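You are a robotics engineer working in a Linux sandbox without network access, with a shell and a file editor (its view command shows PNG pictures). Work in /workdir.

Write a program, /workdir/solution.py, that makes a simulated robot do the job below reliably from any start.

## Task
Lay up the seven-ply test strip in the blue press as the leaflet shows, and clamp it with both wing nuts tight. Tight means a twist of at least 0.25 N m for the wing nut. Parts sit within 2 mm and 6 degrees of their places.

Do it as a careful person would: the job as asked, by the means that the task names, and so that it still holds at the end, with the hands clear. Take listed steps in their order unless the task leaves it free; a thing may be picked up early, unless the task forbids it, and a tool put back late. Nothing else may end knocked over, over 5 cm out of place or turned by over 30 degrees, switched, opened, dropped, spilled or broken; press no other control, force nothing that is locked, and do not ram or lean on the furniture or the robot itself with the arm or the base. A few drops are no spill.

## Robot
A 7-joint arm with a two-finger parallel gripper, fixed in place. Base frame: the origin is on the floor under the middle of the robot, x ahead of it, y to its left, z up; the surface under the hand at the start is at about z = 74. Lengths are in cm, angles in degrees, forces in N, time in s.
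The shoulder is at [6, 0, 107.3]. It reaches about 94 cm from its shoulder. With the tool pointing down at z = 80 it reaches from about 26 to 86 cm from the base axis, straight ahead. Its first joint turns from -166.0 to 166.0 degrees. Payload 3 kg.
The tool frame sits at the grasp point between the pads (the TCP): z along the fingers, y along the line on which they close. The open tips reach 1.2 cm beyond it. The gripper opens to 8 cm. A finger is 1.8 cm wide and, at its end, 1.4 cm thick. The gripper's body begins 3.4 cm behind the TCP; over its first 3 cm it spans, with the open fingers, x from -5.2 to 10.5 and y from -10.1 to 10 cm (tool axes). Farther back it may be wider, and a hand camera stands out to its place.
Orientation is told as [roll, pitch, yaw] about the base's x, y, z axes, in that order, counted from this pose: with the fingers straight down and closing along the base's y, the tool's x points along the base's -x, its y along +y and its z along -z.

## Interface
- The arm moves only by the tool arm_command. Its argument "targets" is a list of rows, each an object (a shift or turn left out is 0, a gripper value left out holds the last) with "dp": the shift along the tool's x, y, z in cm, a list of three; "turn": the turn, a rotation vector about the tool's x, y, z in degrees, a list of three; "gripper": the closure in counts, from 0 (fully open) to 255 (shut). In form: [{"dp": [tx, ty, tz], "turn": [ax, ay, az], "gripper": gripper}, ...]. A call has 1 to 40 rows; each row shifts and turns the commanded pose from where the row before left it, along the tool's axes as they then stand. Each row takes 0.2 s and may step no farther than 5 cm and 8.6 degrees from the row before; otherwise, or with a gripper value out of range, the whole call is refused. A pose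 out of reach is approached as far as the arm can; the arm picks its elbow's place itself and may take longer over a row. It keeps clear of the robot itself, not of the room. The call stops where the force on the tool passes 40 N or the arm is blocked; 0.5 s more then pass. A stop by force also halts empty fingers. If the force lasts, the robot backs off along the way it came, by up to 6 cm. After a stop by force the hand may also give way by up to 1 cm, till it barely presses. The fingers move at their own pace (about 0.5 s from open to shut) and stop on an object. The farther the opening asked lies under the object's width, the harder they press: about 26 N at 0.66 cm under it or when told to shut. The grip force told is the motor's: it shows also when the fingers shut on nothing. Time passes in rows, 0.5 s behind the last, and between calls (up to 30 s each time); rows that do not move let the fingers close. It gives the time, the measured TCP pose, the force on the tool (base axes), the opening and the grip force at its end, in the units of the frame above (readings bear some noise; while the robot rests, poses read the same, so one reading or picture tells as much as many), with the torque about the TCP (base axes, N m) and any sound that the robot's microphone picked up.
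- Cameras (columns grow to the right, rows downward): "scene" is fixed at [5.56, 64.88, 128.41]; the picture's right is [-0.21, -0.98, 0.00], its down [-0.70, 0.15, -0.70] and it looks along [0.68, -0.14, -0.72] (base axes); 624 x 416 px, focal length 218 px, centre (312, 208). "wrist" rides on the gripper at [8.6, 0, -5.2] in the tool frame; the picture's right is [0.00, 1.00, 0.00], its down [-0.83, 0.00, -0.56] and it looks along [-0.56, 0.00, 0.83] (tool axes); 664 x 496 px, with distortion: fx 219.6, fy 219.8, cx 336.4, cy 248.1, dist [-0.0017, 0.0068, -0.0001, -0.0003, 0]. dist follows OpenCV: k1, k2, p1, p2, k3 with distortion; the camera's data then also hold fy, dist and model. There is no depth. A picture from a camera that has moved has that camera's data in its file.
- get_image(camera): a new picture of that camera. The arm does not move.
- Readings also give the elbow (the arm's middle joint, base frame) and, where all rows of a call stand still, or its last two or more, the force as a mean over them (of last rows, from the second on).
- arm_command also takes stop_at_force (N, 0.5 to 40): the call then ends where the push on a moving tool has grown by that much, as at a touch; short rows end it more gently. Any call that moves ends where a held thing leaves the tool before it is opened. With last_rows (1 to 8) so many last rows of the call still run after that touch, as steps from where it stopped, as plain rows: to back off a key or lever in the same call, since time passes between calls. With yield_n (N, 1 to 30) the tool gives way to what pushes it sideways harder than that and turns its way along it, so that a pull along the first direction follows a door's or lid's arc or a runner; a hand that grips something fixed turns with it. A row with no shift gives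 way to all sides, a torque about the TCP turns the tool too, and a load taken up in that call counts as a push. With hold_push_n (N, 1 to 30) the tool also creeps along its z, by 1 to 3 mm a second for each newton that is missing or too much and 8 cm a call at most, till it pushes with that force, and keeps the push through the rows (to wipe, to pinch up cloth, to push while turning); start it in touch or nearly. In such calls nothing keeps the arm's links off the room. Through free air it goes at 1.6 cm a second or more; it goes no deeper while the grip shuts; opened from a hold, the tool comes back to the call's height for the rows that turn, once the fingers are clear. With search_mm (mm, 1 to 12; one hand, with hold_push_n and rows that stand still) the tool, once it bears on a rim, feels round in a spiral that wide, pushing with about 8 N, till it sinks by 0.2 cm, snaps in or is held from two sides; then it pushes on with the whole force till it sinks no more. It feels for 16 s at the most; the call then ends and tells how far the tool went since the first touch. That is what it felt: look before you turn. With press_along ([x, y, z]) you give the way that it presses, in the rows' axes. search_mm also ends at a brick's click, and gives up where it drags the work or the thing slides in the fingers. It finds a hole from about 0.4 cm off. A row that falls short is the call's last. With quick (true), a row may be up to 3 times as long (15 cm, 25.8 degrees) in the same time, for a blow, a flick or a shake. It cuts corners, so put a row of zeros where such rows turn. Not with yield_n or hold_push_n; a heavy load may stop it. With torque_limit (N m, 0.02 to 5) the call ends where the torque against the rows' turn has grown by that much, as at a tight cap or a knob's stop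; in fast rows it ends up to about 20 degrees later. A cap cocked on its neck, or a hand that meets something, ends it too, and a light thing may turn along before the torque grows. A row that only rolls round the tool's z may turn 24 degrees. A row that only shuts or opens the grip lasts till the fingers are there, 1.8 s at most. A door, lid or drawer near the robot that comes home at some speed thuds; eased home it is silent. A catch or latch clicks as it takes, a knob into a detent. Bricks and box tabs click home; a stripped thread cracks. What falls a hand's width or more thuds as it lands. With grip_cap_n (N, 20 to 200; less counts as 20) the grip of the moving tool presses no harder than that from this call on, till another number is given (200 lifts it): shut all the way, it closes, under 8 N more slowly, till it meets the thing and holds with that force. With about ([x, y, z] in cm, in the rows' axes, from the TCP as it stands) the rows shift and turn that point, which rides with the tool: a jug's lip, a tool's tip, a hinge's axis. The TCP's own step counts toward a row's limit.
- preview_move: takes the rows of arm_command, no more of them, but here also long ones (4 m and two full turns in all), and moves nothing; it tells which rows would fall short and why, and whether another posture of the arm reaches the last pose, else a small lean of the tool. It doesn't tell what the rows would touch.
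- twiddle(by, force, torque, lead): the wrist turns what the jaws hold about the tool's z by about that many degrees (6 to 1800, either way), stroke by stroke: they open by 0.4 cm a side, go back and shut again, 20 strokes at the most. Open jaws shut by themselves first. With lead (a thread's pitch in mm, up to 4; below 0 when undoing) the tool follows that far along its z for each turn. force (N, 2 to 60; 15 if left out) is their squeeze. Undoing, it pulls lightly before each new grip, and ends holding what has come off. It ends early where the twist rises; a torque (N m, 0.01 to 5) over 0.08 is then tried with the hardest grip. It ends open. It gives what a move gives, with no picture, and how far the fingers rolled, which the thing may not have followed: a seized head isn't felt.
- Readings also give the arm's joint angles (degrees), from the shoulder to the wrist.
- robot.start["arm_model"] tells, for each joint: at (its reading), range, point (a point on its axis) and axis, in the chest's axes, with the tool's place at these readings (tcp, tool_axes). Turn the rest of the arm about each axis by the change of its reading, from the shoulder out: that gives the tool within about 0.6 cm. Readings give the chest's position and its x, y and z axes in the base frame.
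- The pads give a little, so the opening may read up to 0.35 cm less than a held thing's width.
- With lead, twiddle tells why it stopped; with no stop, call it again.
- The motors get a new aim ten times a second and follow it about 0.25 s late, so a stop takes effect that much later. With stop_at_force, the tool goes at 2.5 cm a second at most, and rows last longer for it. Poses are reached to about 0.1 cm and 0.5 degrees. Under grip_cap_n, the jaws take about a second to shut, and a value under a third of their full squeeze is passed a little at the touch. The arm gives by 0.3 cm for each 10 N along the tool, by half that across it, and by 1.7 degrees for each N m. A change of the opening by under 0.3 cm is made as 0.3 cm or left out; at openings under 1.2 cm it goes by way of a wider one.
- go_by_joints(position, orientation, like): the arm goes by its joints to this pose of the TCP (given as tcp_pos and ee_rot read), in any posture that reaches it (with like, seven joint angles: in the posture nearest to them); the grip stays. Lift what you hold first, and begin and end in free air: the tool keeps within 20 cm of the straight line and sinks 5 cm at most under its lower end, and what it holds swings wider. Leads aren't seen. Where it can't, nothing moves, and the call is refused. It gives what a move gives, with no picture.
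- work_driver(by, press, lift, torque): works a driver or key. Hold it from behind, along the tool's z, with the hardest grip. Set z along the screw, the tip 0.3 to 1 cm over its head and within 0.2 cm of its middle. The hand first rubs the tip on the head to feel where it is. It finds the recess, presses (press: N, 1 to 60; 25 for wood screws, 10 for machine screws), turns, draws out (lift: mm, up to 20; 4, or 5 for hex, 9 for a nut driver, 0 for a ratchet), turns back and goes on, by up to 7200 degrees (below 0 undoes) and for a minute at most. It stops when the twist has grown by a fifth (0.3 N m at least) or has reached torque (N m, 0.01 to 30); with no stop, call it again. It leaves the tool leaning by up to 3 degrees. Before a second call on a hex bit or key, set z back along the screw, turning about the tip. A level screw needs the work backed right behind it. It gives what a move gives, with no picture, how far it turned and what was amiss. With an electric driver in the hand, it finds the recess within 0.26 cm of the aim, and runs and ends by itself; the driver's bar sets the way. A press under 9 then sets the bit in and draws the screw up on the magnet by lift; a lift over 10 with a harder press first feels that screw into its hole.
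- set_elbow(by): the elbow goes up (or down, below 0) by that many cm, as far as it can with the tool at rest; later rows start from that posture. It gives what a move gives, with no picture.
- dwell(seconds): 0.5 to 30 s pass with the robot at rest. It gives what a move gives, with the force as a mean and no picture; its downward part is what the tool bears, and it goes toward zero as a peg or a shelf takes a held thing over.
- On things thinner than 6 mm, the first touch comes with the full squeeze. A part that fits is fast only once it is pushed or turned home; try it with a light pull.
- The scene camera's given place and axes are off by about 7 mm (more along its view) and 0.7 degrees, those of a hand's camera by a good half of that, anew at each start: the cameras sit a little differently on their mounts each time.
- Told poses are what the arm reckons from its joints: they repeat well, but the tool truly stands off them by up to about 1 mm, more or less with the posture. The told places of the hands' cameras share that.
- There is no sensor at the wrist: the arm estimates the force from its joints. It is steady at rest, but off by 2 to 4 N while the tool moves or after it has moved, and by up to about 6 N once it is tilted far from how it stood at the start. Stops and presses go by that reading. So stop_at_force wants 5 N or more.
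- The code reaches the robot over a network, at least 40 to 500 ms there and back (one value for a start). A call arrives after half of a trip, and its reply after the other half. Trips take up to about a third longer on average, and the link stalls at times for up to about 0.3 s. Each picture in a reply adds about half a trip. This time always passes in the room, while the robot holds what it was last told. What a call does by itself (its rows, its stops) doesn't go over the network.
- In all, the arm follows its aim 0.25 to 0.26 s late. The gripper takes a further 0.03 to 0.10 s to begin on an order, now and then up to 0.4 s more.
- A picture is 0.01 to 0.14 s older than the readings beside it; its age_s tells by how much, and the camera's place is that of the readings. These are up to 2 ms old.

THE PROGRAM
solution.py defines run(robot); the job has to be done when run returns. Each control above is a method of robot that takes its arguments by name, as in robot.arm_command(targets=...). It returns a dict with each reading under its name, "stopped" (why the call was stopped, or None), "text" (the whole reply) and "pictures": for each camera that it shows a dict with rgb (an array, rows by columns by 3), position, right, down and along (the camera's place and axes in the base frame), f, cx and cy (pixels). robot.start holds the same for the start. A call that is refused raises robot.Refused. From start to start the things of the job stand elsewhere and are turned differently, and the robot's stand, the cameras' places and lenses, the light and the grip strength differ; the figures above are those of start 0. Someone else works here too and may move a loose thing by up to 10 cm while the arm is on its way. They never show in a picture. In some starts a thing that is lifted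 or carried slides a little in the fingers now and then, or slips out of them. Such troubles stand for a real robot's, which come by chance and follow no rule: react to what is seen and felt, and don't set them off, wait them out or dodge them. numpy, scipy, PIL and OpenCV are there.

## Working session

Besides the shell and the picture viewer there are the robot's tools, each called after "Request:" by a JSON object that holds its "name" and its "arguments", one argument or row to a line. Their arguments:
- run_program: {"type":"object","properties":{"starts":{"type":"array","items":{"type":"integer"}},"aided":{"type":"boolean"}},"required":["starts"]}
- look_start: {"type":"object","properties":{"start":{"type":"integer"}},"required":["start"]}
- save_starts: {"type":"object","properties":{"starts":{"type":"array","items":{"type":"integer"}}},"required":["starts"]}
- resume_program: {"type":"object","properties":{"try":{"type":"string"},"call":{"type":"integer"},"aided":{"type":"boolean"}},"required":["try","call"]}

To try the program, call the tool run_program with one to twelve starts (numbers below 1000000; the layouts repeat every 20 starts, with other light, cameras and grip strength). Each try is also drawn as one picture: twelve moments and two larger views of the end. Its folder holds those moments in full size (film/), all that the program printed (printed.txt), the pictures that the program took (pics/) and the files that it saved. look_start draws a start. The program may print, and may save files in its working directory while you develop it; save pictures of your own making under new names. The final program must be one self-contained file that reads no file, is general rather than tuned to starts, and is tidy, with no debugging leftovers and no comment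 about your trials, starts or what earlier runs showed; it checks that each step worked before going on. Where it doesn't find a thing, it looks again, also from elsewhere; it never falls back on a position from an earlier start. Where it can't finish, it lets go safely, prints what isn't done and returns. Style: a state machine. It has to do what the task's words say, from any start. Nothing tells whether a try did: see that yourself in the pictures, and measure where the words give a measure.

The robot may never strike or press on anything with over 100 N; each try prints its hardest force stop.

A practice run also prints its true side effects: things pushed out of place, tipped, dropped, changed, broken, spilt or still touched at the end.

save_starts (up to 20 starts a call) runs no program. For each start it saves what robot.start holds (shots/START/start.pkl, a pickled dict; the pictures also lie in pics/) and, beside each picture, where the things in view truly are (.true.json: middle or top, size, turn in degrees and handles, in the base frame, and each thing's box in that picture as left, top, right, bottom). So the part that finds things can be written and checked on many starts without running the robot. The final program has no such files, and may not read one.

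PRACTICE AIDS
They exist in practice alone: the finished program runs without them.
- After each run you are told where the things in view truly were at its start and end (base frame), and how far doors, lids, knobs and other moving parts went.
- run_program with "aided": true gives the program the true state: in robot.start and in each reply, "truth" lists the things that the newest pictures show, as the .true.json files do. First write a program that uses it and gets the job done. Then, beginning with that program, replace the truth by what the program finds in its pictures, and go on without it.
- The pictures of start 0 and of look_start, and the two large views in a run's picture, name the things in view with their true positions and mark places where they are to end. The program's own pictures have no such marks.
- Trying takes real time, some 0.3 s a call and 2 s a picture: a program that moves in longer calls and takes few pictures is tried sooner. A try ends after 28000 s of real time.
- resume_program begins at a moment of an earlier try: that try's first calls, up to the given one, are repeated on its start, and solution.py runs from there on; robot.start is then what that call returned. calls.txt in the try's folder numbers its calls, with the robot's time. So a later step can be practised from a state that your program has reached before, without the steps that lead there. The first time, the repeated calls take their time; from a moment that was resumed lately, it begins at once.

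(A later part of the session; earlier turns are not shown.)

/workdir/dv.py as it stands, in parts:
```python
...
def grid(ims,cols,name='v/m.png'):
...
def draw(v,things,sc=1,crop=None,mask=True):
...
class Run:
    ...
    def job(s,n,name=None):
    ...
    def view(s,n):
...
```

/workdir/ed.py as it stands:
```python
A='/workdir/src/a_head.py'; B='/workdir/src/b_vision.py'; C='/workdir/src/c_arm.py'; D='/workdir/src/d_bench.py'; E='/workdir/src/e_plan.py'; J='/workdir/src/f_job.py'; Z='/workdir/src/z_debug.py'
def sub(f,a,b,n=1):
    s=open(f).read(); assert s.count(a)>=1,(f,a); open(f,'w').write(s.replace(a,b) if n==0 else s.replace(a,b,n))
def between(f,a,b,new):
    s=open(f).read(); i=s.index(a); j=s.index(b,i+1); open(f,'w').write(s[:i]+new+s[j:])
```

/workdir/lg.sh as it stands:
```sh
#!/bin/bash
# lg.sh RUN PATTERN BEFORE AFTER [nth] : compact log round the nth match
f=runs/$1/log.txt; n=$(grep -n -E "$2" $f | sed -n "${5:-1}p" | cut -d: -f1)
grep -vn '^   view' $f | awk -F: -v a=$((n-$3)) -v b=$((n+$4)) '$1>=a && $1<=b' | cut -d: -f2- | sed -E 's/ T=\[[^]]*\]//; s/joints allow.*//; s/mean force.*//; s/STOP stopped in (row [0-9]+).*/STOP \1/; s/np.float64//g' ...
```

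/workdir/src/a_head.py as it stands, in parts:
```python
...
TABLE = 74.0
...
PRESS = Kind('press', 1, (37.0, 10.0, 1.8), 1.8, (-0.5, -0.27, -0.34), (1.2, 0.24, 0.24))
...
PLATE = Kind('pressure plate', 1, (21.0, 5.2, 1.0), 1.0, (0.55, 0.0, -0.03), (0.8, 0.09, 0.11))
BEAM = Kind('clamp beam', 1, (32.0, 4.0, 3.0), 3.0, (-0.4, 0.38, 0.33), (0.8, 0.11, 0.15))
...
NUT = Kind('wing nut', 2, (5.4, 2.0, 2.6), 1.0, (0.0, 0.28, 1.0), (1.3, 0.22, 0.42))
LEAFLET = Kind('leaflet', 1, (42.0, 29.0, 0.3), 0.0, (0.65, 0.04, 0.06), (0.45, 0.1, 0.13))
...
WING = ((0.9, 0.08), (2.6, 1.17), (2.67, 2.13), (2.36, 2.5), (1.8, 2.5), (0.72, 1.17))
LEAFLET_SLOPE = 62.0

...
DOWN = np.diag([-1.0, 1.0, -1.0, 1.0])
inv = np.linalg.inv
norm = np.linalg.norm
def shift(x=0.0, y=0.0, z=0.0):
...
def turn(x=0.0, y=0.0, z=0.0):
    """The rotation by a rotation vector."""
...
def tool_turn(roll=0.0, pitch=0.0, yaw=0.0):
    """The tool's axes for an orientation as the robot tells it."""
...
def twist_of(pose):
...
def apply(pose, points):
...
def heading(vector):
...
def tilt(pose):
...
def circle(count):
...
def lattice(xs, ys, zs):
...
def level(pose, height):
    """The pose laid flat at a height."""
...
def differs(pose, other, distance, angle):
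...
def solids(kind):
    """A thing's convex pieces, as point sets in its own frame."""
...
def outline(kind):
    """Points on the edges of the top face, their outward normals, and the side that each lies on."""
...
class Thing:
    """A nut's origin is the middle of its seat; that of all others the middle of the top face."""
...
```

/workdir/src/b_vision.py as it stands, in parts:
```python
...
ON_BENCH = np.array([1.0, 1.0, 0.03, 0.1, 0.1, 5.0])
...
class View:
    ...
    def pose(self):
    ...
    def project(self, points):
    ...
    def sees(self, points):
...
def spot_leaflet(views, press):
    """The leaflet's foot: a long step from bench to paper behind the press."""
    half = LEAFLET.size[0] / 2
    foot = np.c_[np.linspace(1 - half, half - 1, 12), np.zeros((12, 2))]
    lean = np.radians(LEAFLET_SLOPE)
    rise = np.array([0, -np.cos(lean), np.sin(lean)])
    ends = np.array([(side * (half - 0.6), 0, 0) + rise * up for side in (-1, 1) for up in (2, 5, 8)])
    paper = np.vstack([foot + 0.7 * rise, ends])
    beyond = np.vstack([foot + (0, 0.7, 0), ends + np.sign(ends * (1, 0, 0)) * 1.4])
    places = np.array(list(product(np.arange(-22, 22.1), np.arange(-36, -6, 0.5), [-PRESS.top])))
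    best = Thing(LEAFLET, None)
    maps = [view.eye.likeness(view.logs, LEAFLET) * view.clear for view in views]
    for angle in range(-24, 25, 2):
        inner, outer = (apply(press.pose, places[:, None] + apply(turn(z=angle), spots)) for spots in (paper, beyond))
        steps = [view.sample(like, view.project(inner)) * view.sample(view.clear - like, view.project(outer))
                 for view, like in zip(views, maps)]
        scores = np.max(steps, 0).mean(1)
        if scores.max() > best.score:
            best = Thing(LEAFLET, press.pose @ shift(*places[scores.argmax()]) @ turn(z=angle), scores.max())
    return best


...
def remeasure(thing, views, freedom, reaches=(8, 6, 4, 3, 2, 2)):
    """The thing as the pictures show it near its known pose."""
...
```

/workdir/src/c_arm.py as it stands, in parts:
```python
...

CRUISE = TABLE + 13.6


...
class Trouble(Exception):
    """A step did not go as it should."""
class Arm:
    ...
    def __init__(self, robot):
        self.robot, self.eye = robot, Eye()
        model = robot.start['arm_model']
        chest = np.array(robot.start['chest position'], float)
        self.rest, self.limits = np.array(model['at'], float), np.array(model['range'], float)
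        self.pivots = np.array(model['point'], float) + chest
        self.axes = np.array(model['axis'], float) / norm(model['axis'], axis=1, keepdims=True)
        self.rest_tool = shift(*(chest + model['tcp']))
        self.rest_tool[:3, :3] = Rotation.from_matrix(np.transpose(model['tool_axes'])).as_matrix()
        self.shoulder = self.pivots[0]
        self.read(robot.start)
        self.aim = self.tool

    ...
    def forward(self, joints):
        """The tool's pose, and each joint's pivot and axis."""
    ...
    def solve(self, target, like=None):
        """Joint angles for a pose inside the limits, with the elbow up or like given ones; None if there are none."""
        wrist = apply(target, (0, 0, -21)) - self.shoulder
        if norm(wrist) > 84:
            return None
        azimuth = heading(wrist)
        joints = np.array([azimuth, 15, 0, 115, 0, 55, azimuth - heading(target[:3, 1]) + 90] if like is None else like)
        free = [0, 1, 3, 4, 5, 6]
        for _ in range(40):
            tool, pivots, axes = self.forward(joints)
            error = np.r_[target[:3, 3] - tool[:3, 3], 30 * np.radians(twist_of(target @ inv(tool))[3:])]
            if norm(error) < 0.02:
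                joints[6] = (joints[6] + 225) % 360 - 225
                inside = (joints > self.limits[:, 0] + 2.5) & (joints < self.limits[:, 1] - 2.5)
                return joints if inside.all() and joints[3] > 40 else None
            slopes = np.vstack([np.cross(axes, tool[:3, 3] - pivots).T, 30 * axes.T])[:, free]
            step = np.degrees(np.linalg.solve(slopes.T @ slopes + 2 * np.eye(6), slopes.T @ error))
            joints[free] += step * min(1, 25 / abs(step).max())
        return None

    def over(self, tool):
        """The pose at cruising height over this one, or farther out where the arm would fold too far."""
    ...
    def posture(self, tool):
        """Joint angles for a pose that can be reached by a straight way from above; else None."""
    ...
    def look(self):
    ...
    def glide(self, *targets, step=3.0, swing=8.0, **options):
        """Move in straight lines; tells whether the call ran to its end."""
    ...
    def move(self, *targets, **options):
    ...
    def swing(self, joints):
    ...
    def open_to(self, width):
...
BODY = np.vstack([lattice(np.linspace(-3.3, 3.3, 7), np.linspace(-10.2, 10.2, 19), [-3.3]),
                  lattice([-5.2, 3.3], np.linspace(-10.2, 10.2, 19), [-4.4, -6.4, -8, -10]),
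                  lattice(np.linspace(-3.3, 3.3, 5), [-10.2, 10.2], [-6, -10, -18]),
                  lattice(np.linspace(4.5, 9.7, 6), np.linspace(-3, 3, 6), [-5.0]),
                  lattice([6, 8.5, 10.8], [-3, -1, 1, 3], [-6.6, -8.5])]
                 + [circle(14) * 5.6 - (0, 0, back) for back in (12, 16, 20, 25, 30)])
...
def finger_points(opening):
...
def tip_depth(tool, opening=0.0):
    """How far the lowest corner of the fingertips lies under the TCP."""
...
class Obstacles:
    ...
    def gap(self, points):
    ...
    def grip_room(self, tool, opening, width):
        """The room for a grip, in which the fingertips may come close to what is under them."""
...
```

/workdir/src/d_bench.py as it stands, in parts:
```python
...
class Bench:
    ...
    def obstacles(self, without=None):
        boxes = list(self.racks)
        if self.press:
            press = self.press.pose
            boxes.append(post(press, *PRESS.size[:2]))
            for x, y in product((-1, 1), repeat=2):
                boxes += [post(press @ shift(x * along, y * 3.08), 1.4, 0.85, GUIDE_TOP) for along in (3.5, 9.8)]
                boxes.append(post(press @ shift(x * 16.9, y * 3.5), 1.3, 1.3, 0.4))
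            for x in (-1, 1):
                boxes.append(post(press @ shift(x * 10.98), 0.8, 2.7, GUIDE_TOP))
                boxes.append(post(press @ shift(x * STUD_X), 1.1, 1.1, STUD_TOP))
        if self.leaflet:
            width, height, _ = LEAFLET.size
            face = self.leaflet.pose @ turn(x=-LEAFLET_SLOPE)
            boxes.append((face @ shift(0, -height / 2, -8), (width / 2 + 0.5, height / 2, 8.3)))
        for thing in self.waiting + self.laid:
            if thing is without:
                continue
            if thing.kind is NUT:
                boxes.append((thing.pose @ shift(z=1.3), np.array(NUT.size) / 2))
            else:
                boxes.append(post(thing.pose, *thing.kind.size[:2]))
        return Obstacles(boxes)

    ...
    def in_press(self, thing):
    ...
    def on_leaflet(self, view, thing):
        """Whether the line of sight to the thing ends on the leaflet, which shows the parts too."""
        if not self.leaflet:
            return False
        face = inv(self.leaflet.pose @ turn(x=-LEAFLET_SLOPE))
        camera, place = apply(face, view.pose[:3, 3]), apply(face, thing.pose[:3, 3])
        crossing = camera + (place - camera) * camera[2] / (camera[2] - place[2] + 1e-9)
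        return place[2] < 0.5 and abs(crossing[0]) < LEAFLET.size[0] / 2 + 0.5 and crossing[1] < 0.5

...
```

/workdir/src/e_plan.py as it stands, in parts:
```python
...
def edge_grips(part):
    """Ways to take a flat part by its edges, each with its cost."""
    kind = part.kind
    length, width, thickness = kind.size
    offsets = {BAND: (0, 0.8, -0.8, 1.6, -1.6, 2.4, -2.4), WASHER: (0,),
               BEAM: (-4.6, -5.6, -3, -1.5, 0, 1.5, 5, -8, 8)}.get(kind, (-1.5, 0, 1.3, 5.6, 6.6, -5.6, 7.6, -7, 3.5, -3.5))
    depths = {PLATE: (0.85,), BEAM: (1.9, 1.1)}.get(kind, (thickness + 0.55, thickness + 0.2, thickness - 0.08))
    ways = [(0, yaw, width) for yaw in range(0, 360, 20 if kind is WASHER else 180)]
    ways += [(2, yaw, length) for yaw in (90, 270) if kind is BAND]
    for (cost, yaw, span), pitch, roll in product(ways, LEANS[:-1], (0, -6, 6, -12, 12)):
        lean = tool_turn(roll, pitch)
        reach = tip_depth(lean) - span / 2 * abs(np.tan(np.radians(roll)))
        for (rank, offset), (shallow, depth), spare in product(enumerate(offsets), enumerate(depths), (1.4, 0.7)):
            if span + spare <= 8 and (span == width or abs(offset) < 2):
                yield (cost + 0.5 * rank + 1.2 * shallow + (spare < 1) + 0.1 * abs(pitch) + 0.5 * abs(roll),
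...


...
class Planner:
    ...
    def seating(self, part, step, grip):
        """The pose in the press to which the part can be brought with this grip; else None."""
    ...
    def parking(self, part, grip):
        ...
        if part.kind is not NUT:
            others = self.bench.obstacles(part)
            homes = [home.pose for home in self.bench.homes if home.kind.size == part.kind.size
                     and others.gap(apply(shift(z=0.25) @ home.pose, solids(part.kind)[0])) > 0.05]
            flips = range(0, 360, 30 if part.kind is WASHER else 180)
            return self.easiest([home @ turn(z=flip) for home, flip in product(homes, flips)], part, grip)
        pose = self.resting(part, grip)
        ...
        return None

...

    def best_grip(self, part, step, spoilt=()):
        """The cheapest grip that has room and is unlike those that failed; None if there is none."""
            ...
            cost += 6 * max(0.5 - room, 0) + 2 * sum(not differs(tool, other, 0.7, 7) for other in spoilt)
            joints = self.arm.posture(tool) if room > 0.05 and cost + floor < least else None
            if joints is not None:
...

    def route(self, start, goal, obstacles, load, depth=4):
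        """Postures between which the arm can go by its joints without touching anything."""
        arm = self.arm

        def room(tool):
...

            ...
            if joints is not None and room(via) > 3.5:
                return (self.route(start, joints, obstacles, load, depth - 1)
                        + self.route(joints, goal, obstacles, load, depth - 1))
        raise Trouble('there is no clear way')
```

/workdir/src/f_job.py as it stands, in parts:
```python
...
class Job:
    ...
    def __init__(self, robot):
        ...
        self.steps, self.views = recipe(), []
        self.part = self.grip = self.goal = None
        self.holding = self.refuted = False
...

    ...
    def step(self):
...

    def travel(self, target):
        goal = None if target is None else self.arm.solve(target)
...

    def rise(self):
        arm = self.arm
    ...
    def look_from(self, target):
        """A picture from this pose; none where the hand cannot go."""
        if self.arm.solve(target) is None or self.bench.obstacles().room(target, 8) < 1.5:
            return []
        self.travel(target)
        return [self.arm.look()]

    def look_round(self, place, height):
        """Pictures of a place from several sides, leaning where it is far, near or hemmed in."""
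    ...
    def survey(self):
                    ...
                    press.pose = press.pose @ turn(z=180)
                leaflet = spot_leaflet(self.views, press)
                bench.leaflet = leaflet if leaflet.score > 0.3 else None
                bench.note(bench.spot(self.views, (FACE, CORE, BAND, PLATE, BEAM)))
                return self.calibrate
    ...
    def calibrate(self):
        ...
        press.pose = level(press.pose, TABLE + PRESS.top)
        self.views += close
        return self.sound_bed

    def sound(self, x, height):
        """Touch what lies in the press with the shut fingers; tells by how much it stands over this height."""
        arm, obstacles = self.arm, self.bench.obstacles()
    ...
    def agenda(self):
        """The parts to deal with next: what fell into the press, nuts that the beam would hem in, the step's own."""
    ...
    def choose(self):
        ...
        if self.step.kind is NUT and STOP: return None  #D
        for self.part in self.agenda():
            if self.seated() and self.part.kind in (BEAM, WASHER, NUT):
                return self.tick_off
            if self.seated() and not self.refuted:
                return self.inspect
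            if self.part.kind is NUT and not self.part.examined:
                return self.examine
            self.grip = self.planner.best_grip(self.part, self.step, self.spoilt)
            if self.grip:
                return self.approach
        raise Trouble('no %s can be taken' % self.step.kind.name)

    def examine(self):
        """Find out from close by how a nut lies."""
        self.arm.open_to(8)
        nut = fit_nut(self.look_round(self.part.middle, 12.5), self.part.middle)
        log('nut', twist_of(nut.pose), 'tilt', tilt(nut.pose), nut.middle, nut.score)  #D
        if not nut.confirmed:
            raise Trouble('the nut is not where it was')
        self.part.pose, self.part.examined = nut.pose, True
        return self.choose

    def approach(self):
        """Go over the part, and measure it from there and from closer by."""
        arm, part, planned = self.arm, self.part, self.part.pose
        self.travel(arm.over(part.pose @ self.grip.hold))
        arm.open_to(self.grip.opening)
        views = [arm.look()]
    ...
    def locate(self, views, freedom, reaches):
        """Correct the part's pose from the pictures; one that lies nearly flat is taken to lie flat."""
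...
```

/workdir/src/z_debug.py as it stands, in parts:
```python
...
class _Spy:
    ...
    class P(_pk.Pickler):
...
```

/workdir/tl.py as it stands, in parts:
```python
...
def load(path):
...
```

View /workdir/v/m.png

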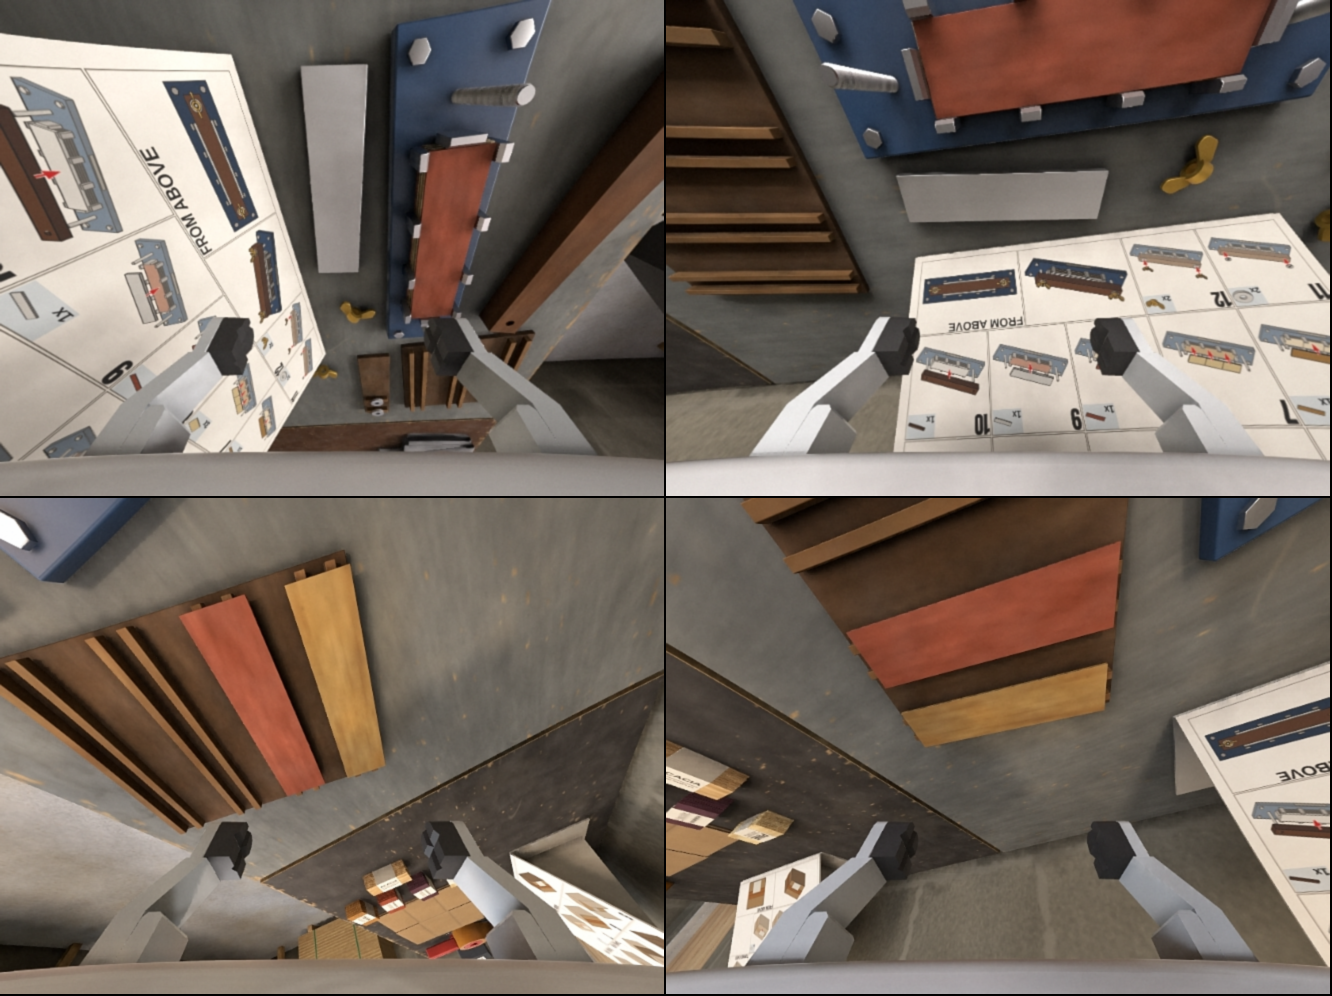

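```bash
cd /workdir && cat > t5.py <<'E'
from dv import *
r=Run('021_start4'); j=r.job(175,'choose'); p=j.agenda()[0]; a=j.arm
print(a.limits.T, a.pivots, a.rest)
for R in (70,74,76,78,79,80,81,82):
    q=a.solve(shift(6+R,0,80)@tool_turn()); print(R,q)
for q4 in (10,20,30,40,50,60):
    q=a.rest.copy(); q[2]=q[4]=0; q[3]=q4; T,P,A=a.forward(q); print(q4,norm(P[5]-P[1]),norm(P[6]-P[1]))
ob=j.bench.obstacles(p); n=0
for cost,g in sorted(edge_grips(p),key=lambda o:o[0]):
    T=p.pose@g.hold
    if a.solve(T) is not None and ob.grip_room(T,g.opening,g.width)>0.05:
        print(round(cost,1),twist_of(g.hold@DOWN),a.solve(T),a.over(T) is not None); n+=1
        if n>8: break
E
python t5.py; grep -i -h -E 'reach|short' runs/021_start4/log.txt | head -3 | cut -c1-300
```

```text
[[-164.  -99. -164.    6. -164.  -33. -209.]
 [ 164.   99.  164.  174.  164.  179.  119.]] [[  6.     0.   107.29]
 [  6.     0.   107.29]
 [  5.31  -0.82 138.87]
 [ 10.54   5.55 139.15]
 [ 33.39  33.39 123.48]
 [ 33.39  33.39 123.48]
 [ 38.98  40.19 112.79]] [ 50.14  -1.94   0.49 127.58   0.02  54.36  50.64]
70 [ 0.   46.99  0.   89.39  0.01 43.61  0.  ]
74 [ 0.   54.28  0.   75.69  0.01 50.04  0.  ]
76 [ 0.   58.76  0.   67.29  0.01 53.95  0.  ]
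78 [ 0.   64.43  0.   56.71  0.01 58.87  0.  ]
79 [ 0.   68.16  0.   49.77  0.01 62.08  0.  ]
80 None
81 None
82 None
10 71.17395033504253 84.35985065883091
20 71.81086087392656 84.65305679117041
30 71.9059180504832 84.33568793425137
40 71.45837983016047 83.41054299652998
50 70.471740654403 81.88581471619472
60 68.95371241698608 79.77512163171751
```

```bash
cd /workdir && python - <<'E'
import json,glob
for f in sorted(glob.glob('/workdir/shots/9/pics/*.true.json'))[:1]:
    d=json.load(open(f)); d=d if isinstance(d,list) else d.get('things',d)
    for t in d[16:]: print(str(t)[:230])
E
cat > t5.py <<'E'
from dv import *
from scipy.optimize import differential_evolution as de
r=Run('021_start9'); j=r.job(264,'choose'); p=j.agenda()[0]; a=j.arm
ob=j.bench.obstacles(p)
def mk(x,yaw):
    off,lat,pitch,roll,depth,sp=x
    lean=tool_turn(roll,pitch); reach = tip_depth(lean) - 2.6 * abs(np.tan(np.radians(roll)))
    return p.pose@turn(z=yaw)@shift(off,lat,reach-depth)@lean, 5.2+2*abs(lat)+sp
def f(x,yaw):
    T,op=mk(x,yaw)
    if op>8: return 10
    return -min(ob.gap(apply(T,finger_points(round(op,1)))),ob.gap(apply(T,BODY)))
for yaw in (0,180):
  for lo,hi in ((-9.6,-4),(-4,4),(4,9.6)):
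    s=de(f,[(lo,hi),(-1.2,1.2),(-48,48),(-12,12),(.3,.9),(.4,.5)],args=(yaw,),maxiter=40,popsize=12,seed=1,polish=False); print(yaw,s.x,-s.fun)
E
python t5.py
```

```text
0 [ -8.32  -0.05 -10.41  -3.31   0.43   0.44] 0.047794942127041606
0 [-2.7   0.48 -3.41 -4.13  0.31  0.47] -0.011632990191472459
0 [  4.38   0.93 -11.16  -3.19   0.3    0.43] -0.2366254402178889
180 [-4.47 -0.94 12.87  2.78  0.3   0.41] -0.23444398422837764
180 [ 3.49 -0.43 11.44  4.79  0.31  0.45] -0.02583784928340338
180 [ 9.56 -0.06 39.92  0.62  0.32  0.43] 0.19344460896549265
```

```bash
cd /workdir && ./lg.sh 021_start11 'no clear way' 14 10; cat > t5.py <<'E'
from dv import *
r=Run('021_start11'); j=r.job(384,'examine'); a=j.arm; p=j.part
print(a.joints,twist_of(a.tool),p.middle, twist_of(j.bench.press.pose), apply(inv(j.bench.press.pose),p.middle),twist_of(inv(j.bench.press.pose)@j.bench.leaflet.pose))
ob=j.bench.obstacles(); print('room',ob.room(a.tool,8),ob.room(a.forward(a.joints)[0],8), ob.gap(apply(a.tool,np.zeros((1,3)))))
a.opening=8
def travel(t):
    g=a.solve(t); print('goal',g,ob.room(t,8))
    try: print(len(j.planner.route(a.joints,g,ob,np.zeros((1,3)))))
    except Trouble as e:
        print(e); print([round(ob.room(a.forward(q)[0],8),1) for q in np.linspace(a.joints,g,12)])
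j.travel=travel; a.look=lambda:1
j.look_round(p.middle,12.5)
E
python t5.py | sed 's/np.float64//g'
```

```text
   #377 arm t=593 p=[35.81, 46.91, 85.52] r=[0.2, 0.4, -104.9] F=[-0.8, -2.4, -0.2] w=1.94 g=32  
   #378 arm t=594 p=[35.87, 46.91, 85.54] r=[0.1, 0.4, -104.9] F=[-0.2, -1.6, -0.2] w=1.94 g=32  
   #379 arm t=596 p=[35.83, 46.85, 84.98] r=[0.1, 0.4, -104.9] F=[-0.7, -2.7, 1.1] w=1.94 g=32 STOP row 7
  touch [  0.02   0.01   0.89  -0.15   0.23 120.19]
   #380 arm t=604 p=[35.85, 46.88, 84.85] r=[0.0, 0.5, -15.3] F=[-3.9, -3.4, 3.0] w=1.94 g=32  
  first [   0.02    0.09    0.76    0.39    0.1  -150.21]
   #381 arm t=606 p=[35.85, 46.88, 84.85] r=[-0.1, 0.6, -15.3] F=[-1.7, -1.2, 0.7] w=1.94 g=32 STOP row 11
  pulled [   0.02    0.1     0.76    0.49    0.27 -150.21]
   #382 arm t=607 p=[35.97, 46.94, 84.83] r=[-0.1, 0.6, -15.4] F=[-1.3, -1.1, 0.5] w=3.04 g=0  
   #383 arm t=608 p=[35.85, 46.93, 87.63] r=[-0.1, 0.6, -15.3] F=[-0.4, -2.0, -1.5] w=3.04 g=0  
== tick_off [17 laid] after call 383 t=608 cpu=80
== choose [18 laid] after call 383 t=608 cpu=80
== examine [18 laid] after call 383 t=608 cpu=80
   #384 arm t=610 p=[35.96, 46.91, 87.61] r=[-0.1, 0.6, -14.9] F=[-0.8, -1.6, -0.1] w=8.02 g=0  
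  TROUBLE there is no clear way
== recover [18 laid] after call 384 t=610 cpu=80
   #385 dwe t=611 p=[35.96, 46.91, 87.61] r=[-0.1, 0.6, -14.9] F=[-0.8, -1.7, -0.1] w=8.02 g=0  
== search [18 laid] after call 385 t=611 cpu=80
   #386 arm t=612 p=[35.96, 46.91, 87.61] r=[-0.1, 0.6, -14.9] F=[-0.8, -1.6, -0.2] w=8.02 g=0  
  TROUBLE there is no clear way
== recover [18 laid] after call 386 t=612 cpu=80
   #387 dwe t=613 p=[35.96, 46.91, 87.61] r=[-0.1, 0.6, -14.9] F=[-0.7, -1.6, -0.2] w=8.02 g=0  
== search [18 laid] after call 387 t=613 cpu=80
   #388 arm t=614 p=[35.96, 46.91, 87.61] r=[-0.1, 0.6, -14.9] F=[-0.8, -1.6, -0.1] w=8.02 g=0  
  TROUBLE there is no clear way
[ 93.7  22.8 -36.1 125.1  22.4  38.5  57.2] [  35.85   46.93   87.63  -23.88 -177.8     0.03] [35.08 76.26 74.92] [ 45.61  37.17  75.82   0.     0.   135.01] [ 35.08 -20.2   -0.9 ] [-14.42 -19.53  -2.52  -0.01   0.01  19.67]
room 3.0424277316486465 3.037603264743619 1.722500000000008
goal [69.13 49.83  0.   76.39  0.   43.77 80.  ] 4.7
4
goal [69.13 49.84  0.   76.39  0.   43.77 -0.  ] 4.7
3
goal [ 69.13  49.84   0.    76.37   0.    43.78 -80.  ] 4.7
3
```

```bash
cd /workdir && cat > t5.py <<'E'
from dv import *
ims=[]
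for s in (2,3,4,7,8,9,10,11,12,13,14,15):
    r=Run('021_start%d'%s); n=[x[0] for x in r.S if x[1]=='choose'][0]; j=r.job(n,'choose'); b=j.bench
    if not b.leaflet: print(s,'none'); continue
    print(s,twist_of(inv(b.press.pose)@b.leaflet.pose)[[0,1,2,5]],round(b.leaflet.score,2))
    F=b.leaflet.pose@turn(x=-LEAFLET_SLOPE); pts=apply(F,np.vstack([lattice(np.linspace(-21,21,40),[0],[0]),lattice([-21,21],np.linspace(-29,0,20),[0])]))
    vs=[r.view(k) for k in r.meta if k<n]; v=max(vs,key=lambda v:v.sees(pts).sum())
    im=draw(v,[],mask=False).copy()
    for p in v.project(pts): cv2.circle(im,tuple(int(x) for x in p),2,(0,0,255),-1)
    cv2.putText(im,str(s),(4,28),0,1,(0,255,0),2); ims.append(cv2.resize(im[:430],None,fx=.6,fy=.6,interpolation=cv2.INTER_AREA))
grid(ims,4)
E
python t5.py
```

```text
2 [ -5.11 -20.67  -1.94   4.  ] 0.82
3 [ -2.7  -18.6   -2.66  11.6 ] 0.58
4 [ -0.37 -20.91  -1.85  -0.14] 0.82
7 [ -1.59 -20.79  -2.78  16.04] 0.82
8 [ -5.26 -20.01  -1.68  -5.57] 0.91
9 [  2.07 -16.88  -1.76   1.91] 0.98
10 [ -5.05 -19.63  -2.64  -6.15] 0.95
11 [-14.42 -19.53  -2.52  19.67] 0.77
12 [ -6.81 -13.74  -1.66   7.95] 0.98
13 [ -1.21 -18.16  -2.13  -6.32] 0.97
14 [ -2.39 -16.82  -1.41  -6.15] 0.68
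15 [ -1.89 -19.69  -1.16  -0.25] 0.88
```

View /workdir/v/m.png

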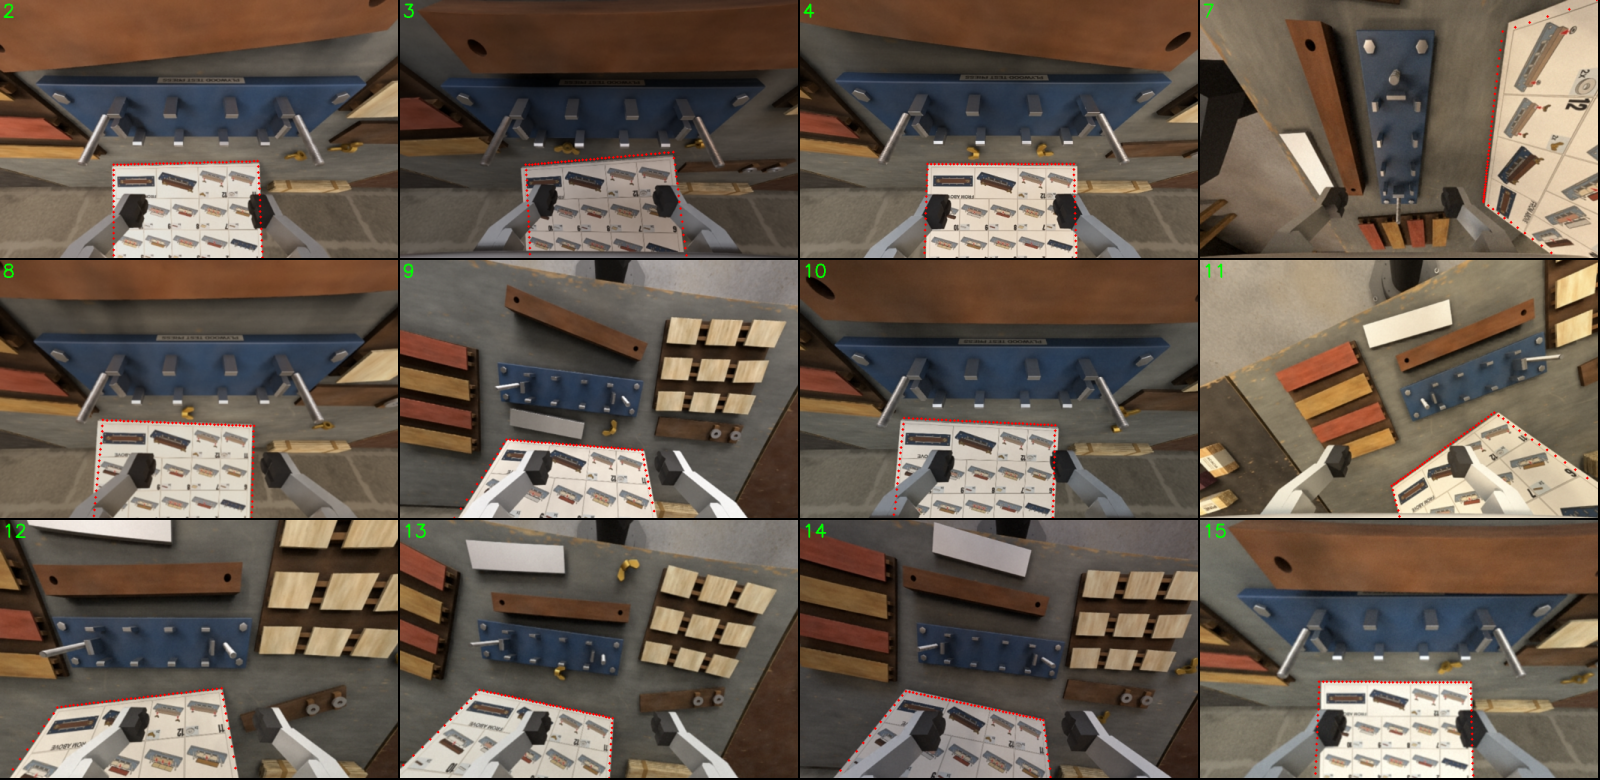

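```bash
cd /workdir && cat > t5.py <<'E'
from dv import *
for s in (2,3,4,7,8,9,10,11,12,13,14,15):
    r=Run('021_start%d'%s); n=[x[0] for x in r.S if x[1]=='choose'][0]; j=r.job(n,'choose'); b=j.bench
    vs=[r.view(k) for k in r.meta if k<n]
    F=level(b.leaflet.pose,TABLE)@turn(x=-LEAFLET_SLOPE)@shift(0,-14.5)
    t=remeasure(Thing(LEAFLET,F),vs,np.array([1,1,1,2,1,2.]),(14,10,8,6,4,3,2))
    foot=t.pose@shift(0,14.5)
    print(s,twist_of(inv(F)@t.pose),'foot z %.2f slope %.1f'%(foot[2,3]-74,tilt(t.pose)),t.dbg[:4])
E
python t5.py | sed 's/np.float64//g'
```

```text
2 [ 0.12 -0.12 -0.04  2.19  1.22 -0.27] foot z 0.36 slope 59.8 [(118, 1.0), (252, 0.91), (50, 1.0), (0, 0)]
3 [-0.57 -0.09  0.39  2.14  0.83 -0.43] foot z 0.53 slope 59.9 [(87, 1.0), (284, 0.96), (35, 1.0), (0, 0)]
4 [ 0.57 -0.16  0.08  2.6   0.92 -0.55] foot z 0.50 slope 59.4 [(63, 1.0), (242, 0.8), (60, 0.95), (0, 0)]
7 [ 0.69 -0.14  0.14  1.59  0.29 -0.34] foot z 0.38 slope 60.4 [(75, 1.0), (236, 0.95), (50, 1.0), (0, 0)]
8 [-0.88 -0.02  0.36  2.05 -0.71  0.61] foot z 0.44 slope 60.0 [(109, 1.0), (289, 0.92), (86, 0.98), (0, 0)]
9 [ 0.44 -0.11  0.13  0.04  0.52 -0.08] foot z 0.16 slope 62.0 [(64, 0.7), (311, 1.0), (113, 0.8), (0, 0)]
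10 [ 0.07  0.14  0.7   2.15  0.5  -0.33] foot z 0.47 slope 59.9 [(61, 1.0), (256, 0.94), (83, 1.0), (0, 0)]
11 [ 0.46 -0.18  0.06  1.47  0.45 -0.04] foot z 0.37 slope 60.5 [(88, 1.0), (248, 0.98), (42, 1.0), (0, 0)]
12 [ 0.16 -0.47 -0.33  2.03 -0.01  0.17] foot z 0.51 slope 60.0 [(140, 1.0), (290, 0.98), (72, 1.0), (0, 0)]
13 [ 0.13 -0.14  0.14  1.78 -0.1   0.33] foot z 0.41 slope 60.2 [(147, 1.0), (340, 0.94), (107, 0.82), (0, 0)]
14 [-0.12 -0.19  0.19  2.18  0.49 -0.45] foot z 0.53 slope 59.8 [(72, 0.99), (334, 0.93), (98, 1.0), (0, 0)]
15 [ 0.26 -0.51 -0.53  2.48 -0.55  0.22] foot z 0.51 slope 59.5 [(65, 1.0), (278, 0.94), (61, 1.0), (0, 0)]
```

```bash
cd /workdir && cat > e1.py <<'E'
from ed import *
# leaflet: pose of the face's middle, refined
sub(A,"LEAFLET_SLOPE = 62.0","LEAFLET_SLOPE, LEAFLET_FOOT = 60.0, 0.45")
sub(B,'''    """The leaflet's foot: a long step from bench to paper behind the press."""''','''    """The leaflet on its stand, found by the long step from bench to paper behind the press; else None."""''')
sub(B,"np.arange(-36, -6, 0.5), [-PRESS.top])))","np.arange(-36, -6, 0.5), [LEAFLET_FOOT - PRESS.top])))")
sub(B,"""            best = Thing(LEAFLET, press.pose @ shift(*places[scores.argmax()]) @ turn(z=angle), scores.max())
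    return best
""","""            stand = press.pose @ shift(*places[scores.argmax()]) @ turn(z=angle) @ turn(x=-LEAFLET_SLOPE)
            best = Thing(LEAFLET, stand @ shift(y=-LEAFLET.size[1] / 2), scores.max())
    return best if best.score > 0.3 else None
""")
sub(B,"lean = np.radians(LEAFLET_SLOPE)\n    rise = np.array([0, -np.cos(lean), np.sin(lean)])\n","rise = apply(turn(x=-LEAFLET_SLOPE), (0, -1, 0))\n")
sub(D,"""            width, height, _ = LEAFLET.size
            face = self.leaflet.pose @ turn(x=-LEAFLET_SLOPE)
            boxes.append((face @ shift(0, -height / 2, -8), (width / 2 + 0.5, height / 2, 8.3)))
""","""            boxes.append((self.leaflet.pose @ shift(z=-8), np.array(LEAFLET.size) / 2 + (0.3, 0.5, 8)))
""")
sub(D,"face = inv(self.leaflet.pose @ turn(x=-LEAFLET_SLOPE))","face = inv(self.leaflet.pose)")
sub(D,"return place[2] < 0.5 and abs(crossing[0]) < LEAFLET.size[0] / 2 + 0.5 and crossing[1] < 0.5","return place[2] < 0.5 and (abs(crossing[:2]) < np.array(LEAFLET.size[:2]) / 2 + 0.5).all()")
sub(J,"""                leaflet = spot_leaflet(self.views, press)
                bench.leaflet = leaflet if leaflet.score > 0.3 else None
""","""                bench.leaflet = spot_leaflet(self.views, press)
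""")
sub(J,"""        self.views += close
        return self.sound_bed""","""        self.views += close
        if bench.leaflet:
            bench.leaflet = remeasure(bench.leaflet, self.views, (1, 1, 1, 0.3, 1, 2), (14, 10, 8, 6, 4, 3, 2))
            log('leaflet', twist_of(inv(press.pose) @ bench.leaflet.pose), bench.leaflet.dbg)  #D
        return self.sound_bed""")
# ways
sub(E,'''        """Postures between which the arm can go by its joints without touching anything."""''','''        """Postures between which the arm can go by its joints without touching anything; None if none are found."""''')
sub(E,"""                return (self.route(start, joints, obstacles, load, depth - 1)
                        + self.route(joints, goal, obstacles, load, depth - 1))
        raise Trouble('there is no clear way')
""",'''                first = self.route(start, joints, obstacles, load, depth - 1)
                second = first and self.route(joints, goal, obstacles, load, depth - 1)
                return second and first + second
        return None

    def way(self, goal, obstacles, load):
        """A route from where the arm is, if need be one that begins and ends with a rise; None if there is none."""
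        arm = self.arm
        route = self.route(arm.joints, goal, obstacles, load)
        for lift in (4, 9, 16):
            ends = [arm.solve(shift(z=lift) @ arm.forward(joints)[0], joints) for joints in (arm.joints, goal)]
            if not route and all(end is not None for end in ends):
                high = self.route(*ends, obstacles, load)
                route = high and ends[:1] + high + [goal]
        return route
''')
between(J,"    def travel(self, target):","    def rise(self):",'''    def reach(self, target):
        """Go to a pose through free air; tells whether there was a way."""
        goal = None if target is None else self.arm.solve(target)
        load = apply(self.held, np.vstack(solids(self.part.kind))) if self.holding else np.zeros((1, 3))
        obstacles = self.bench.obstacles(self.part if self.holding else None)
        way = goal is not None and self.planner.way(goal, obstacles, load)
        for joints in way or ():
            self.arm.swing(joints)
        return bool(way)

    def travel(self, target):
        if not self.reach(target):
            raise Trouble('there is no clear way')

''')
sub(J,"""        if self.arm.solve(target) is None or self.bench.obstacles().room(target, 8) < 1.5:
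            return []
        self.travel(target)
        return [self.arm.look()]
""","""        return [self.arm.look()] if self.bench.obstacles().room(target, 8) > 1.5 and self.reach(target) else []
""")
# parking on any rack place of the same outline; dragging
sub(E,"""            homes = [home.pose for home in self.bench.homes if home.kind.size == part.kind.size
                     and others.gap(apply(shift(z=0.25) @ home.pose, solids(part.kind)[0])) > 0.05]
""","""            homes = [shift(z=part.kind.size[2] - home.kind.size[2]) @ home.pose for home in self.bench.homes
                     if home.kind.size[:2] == part.kind.size[:2] and home.pose[2, 3] > TABLE + 1.5 or home.kind is BEAM is part.kind]
            homes = [home for home in homes if others.gap(apply(shift(z=0.25) @ home, solids(part.kind)[0])) > 0.05]
""")
sub(E,"""    def route(self, start""",'''    def pressing(self, part, slide):
        """A pose in which the shut fingers can bear on a flat part all through a slide; None if there is none."""
        obstacles, options = self.bench.obstacles(part), []
        for pitch, yaw in product((0, 16, -16, 28, -28, 40), range(0, 360, 30)):
            lean = tool_turn(0, pitch, heading(part.pose[:3, 0]) + yaw)
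            tool = shift(*part.middle) @ shift(z=tip_depth(lean)) @ lean
            poses = [shift(*(share * slide)) @ tool for share in (0, 0.5, 1)]
            room = min(obstacles.room(pose, 0.0, 0.3) for pose in poses)
            if room > 0.3 and all(self.arm.posture(pose) is not None for pose in poses):
                options.append((abs(pitch) / 40 - min(room, 1.0) + abs(self.arm.posture(tool)[6] + 45) / 400, tool))
        return min(options, key=lambda option: option[0])[1] if options else None

    def sliding(self, part, step):
        """The shortest slide after which a flat part that lies too far off or hemmed in can be taken; else None."""
        obstacles, pose = self.bench.obstacles(part), part.pose
        sole = apply(shift(z=0.15 - part.kind.size[2]) @ pose, outline(part.kind)[0] * (1, 1, 0))
        on_rack = sole[:, 2].min() > TABLE + 0.6
        for distance, way in product((1.2, 2.5, 4.5, 7, 10), circle(4 if on_rack else 12)):
            slide = pose[:3, :3] @ way * distance
            if (on_rack and abs(way[1]) * distance > 1.3
                    or min(obstacles.gap(sole + share * slide) for share in (0.3, 0.6, 1)) < 0.03):
                continue
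            part.pose = shift(*slide) @ pose
            grip = self.best_grip(part, step, margin=0.25)
            part.pose = pose
            if grip and self.pressing(part, slide) is not None:
                return slide
        return None

    def route(self, start''')
sub(E,"def best_grip(self, part, step, spoilt=()):","def best_grip(self, part, step, spoilt=(), margin=0.05):")
sub(E,"if room > 0.05 and cost + floor < least","if room > margin and cost + floor < least")
sub(E,"7.6, -7, 3.5, -3.5))","7.6, -7.6, 3.5, -3.5, 9.2, -9.2))")
sub(E,"depths = {PLATE: (0.85,),","depths = {PLATE: (0.85, 0.4),")
sub(J,"""        raise Trouble('no %s can be taken' % self.step.kind.name)
""","""        for self.part in self.agenda():
            if self.part.kind is not NUT and tilt(self.part.pose) < 3 and not self.bench.in_press(self.part):
                self.slide = self.planner.sliding(self.part, self.step)
                if self.slide is not None:
                    return self.drag
        raise Trouble('no %s can be taken' % self.step.kind.name)

    def drag(self):
        \"\"\"Bear on the part with the shut fingers and slide it to where it can be taken.\"\"\"
        arm, part = self.arm, self.part
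        tool = self.planner.pressing(part, self.slide)
        self.travel(arm.over(tool))
        arm.open_to(8)
        planned = part.pose
        self.locate([arm.look()], ON_BENCH, (8, 6, 4, 3, 2, 2))
        if differs(planned, part.pose, 0.5, 4):
            return self.choose
        arm.open_to(0)
        arm.move(shift(z=1.0) @ tool)
        arm.glide(shift(z=-0.5) @ tool, step=0.1, stop_at_force=7)
        start = arm.tool
        arm.glide(shift(*self.slide) @ arm.aim, step=0.3, hold_push_n=8, press_along=(-arm.aim[2, :3]).tolist())
        part.pose = shift(*(arm.tool - start)[:2, 3]) @ part.pose
        self.setbacks += 1
        self.rise()
        return self.choose
""")
sub(J,"self.part = self.grip = self.goal = None","self.part = self.grip = self.goal = self.slide = None")
E
python e1.py; cat > t5.py <<'E'
from dv import *
log=lambda *a:None
import dv; dv.log=log
for s,n in ((9,264),(4,175)):
    r=Run('021_start%d'%s); j=r.job(n,'choose'); b=j.bench
    vs=[r.view(k) for k in r.meta if k<30]
    b.leaflet=remeasure(spot_leaflet(vs[:5],b.press),vs,(1, 1, 1, 0.3, 1, 2), (14, 10, 8, 6, 4, 3, 2))
    p=j.agenda()[0]; t=time.time(); g=j.planner.best_grip(p,j.step); print(s,g and twist_of(g.hold@DOWN),time.time()-t)
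    if g: print(b.obstacles(p).grip_room(p.pose@g.hold,g.opening,g.width), j.planner.seating(p,j.step,g) is not None)
    t=time.time(); sl=j.planner.sliding(p,j.step); print('slide',sl,time.time()-t)
    if sl is not None:
        print(p.pose[:3,:3].T@sl, twist_of(inv(p.pose)@j.planner.pressing(p,sl)@DOWN)); p.pose=shift(*sl)@p.pose; g=j.planner.best_grip(p,j.step); print(twist_of(g.hold@DOWN),g.opening,b.obstacles(p).grip_room(p.pose@g.hold,g.opening,g.width), j.planner.seating(p,j.step,g) is not None)
E
python t5.py
```

```text
9 None 2.5476512908935547
slide [ 4.22 -1.56  0.  ] 42.28865885734558
[-3.9  -2.25  0.  ] [  0.    -0.     1.2    0.02   0.05 -90.  ]
[ -9.2    0.     0.64 -49.61   0.   173.03] 6.6 0.5702754776885683 False
4 None 34.49325227737427
slide [-2.17  3.94 -0.  ] 200.46944499015808
[ 4.5  0.  -0. ] [ -0.    -0.     1.4  -12.5  -12.52 -89.37]
[ 9.2   0.    0.81 -5.99  7.99  0.42] 6.6 0.8510632909685991 False
```

```bash
cd /workdir && python - <<'E'
from ed import *
sub(C,"""        wrist = apply(target, (0, 0, -21)) - self.shoulder
        if norm(wrist) > 84:
            return None
        azimuth = heading(wrist)
""","""        shoulder = apply(inv(target), self.shoulder)
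        if np.hypot(norm(shoulder[:2]) - norm(self.wrist[:2]), shoulder[2] - self.wrist[2]) > STRETCH:
            return None
        azimuth = heading(apply(target, (0, 0, self.wrist[2])) - self.shoulder)
""")
sub(C,"self.shoulder = self.pivots[0]\n","self.shoulder, self.wrist = self.pivots[0], apply(inv(self.rest_tool), self.pivots[5])\n")
sub(C,"CRUISE = TABLE + 13.6\n","CRUISE, STRETCH = TABLE + 13.6, 71.5\n")
E
python t5.py; python build.py dev
```

```text
9 None 3.9016826152801514
slide [ 4.22 -1.56  0.  ] 49.74556064605713
[-3.9  -2.25  0.  ] [  0.    -0.     1.2    0.02   0.05 -90.  ]
[ -9.2    0.     0.64 -49.61   0.   173.03] 6.6 0.5702754776885683 False
4 None 5.071176528930664
slide [-2.17  3.94 -0.  ] 34.83690690994263
[ 4.5  0.  -0. ] [ -0.    -0.     1.4  -12.5  -12.52 -89.37]
[ 9.2   0.    0.81 -5.99  7.99  0.42] 6.6 0.8510632909685991 False
```

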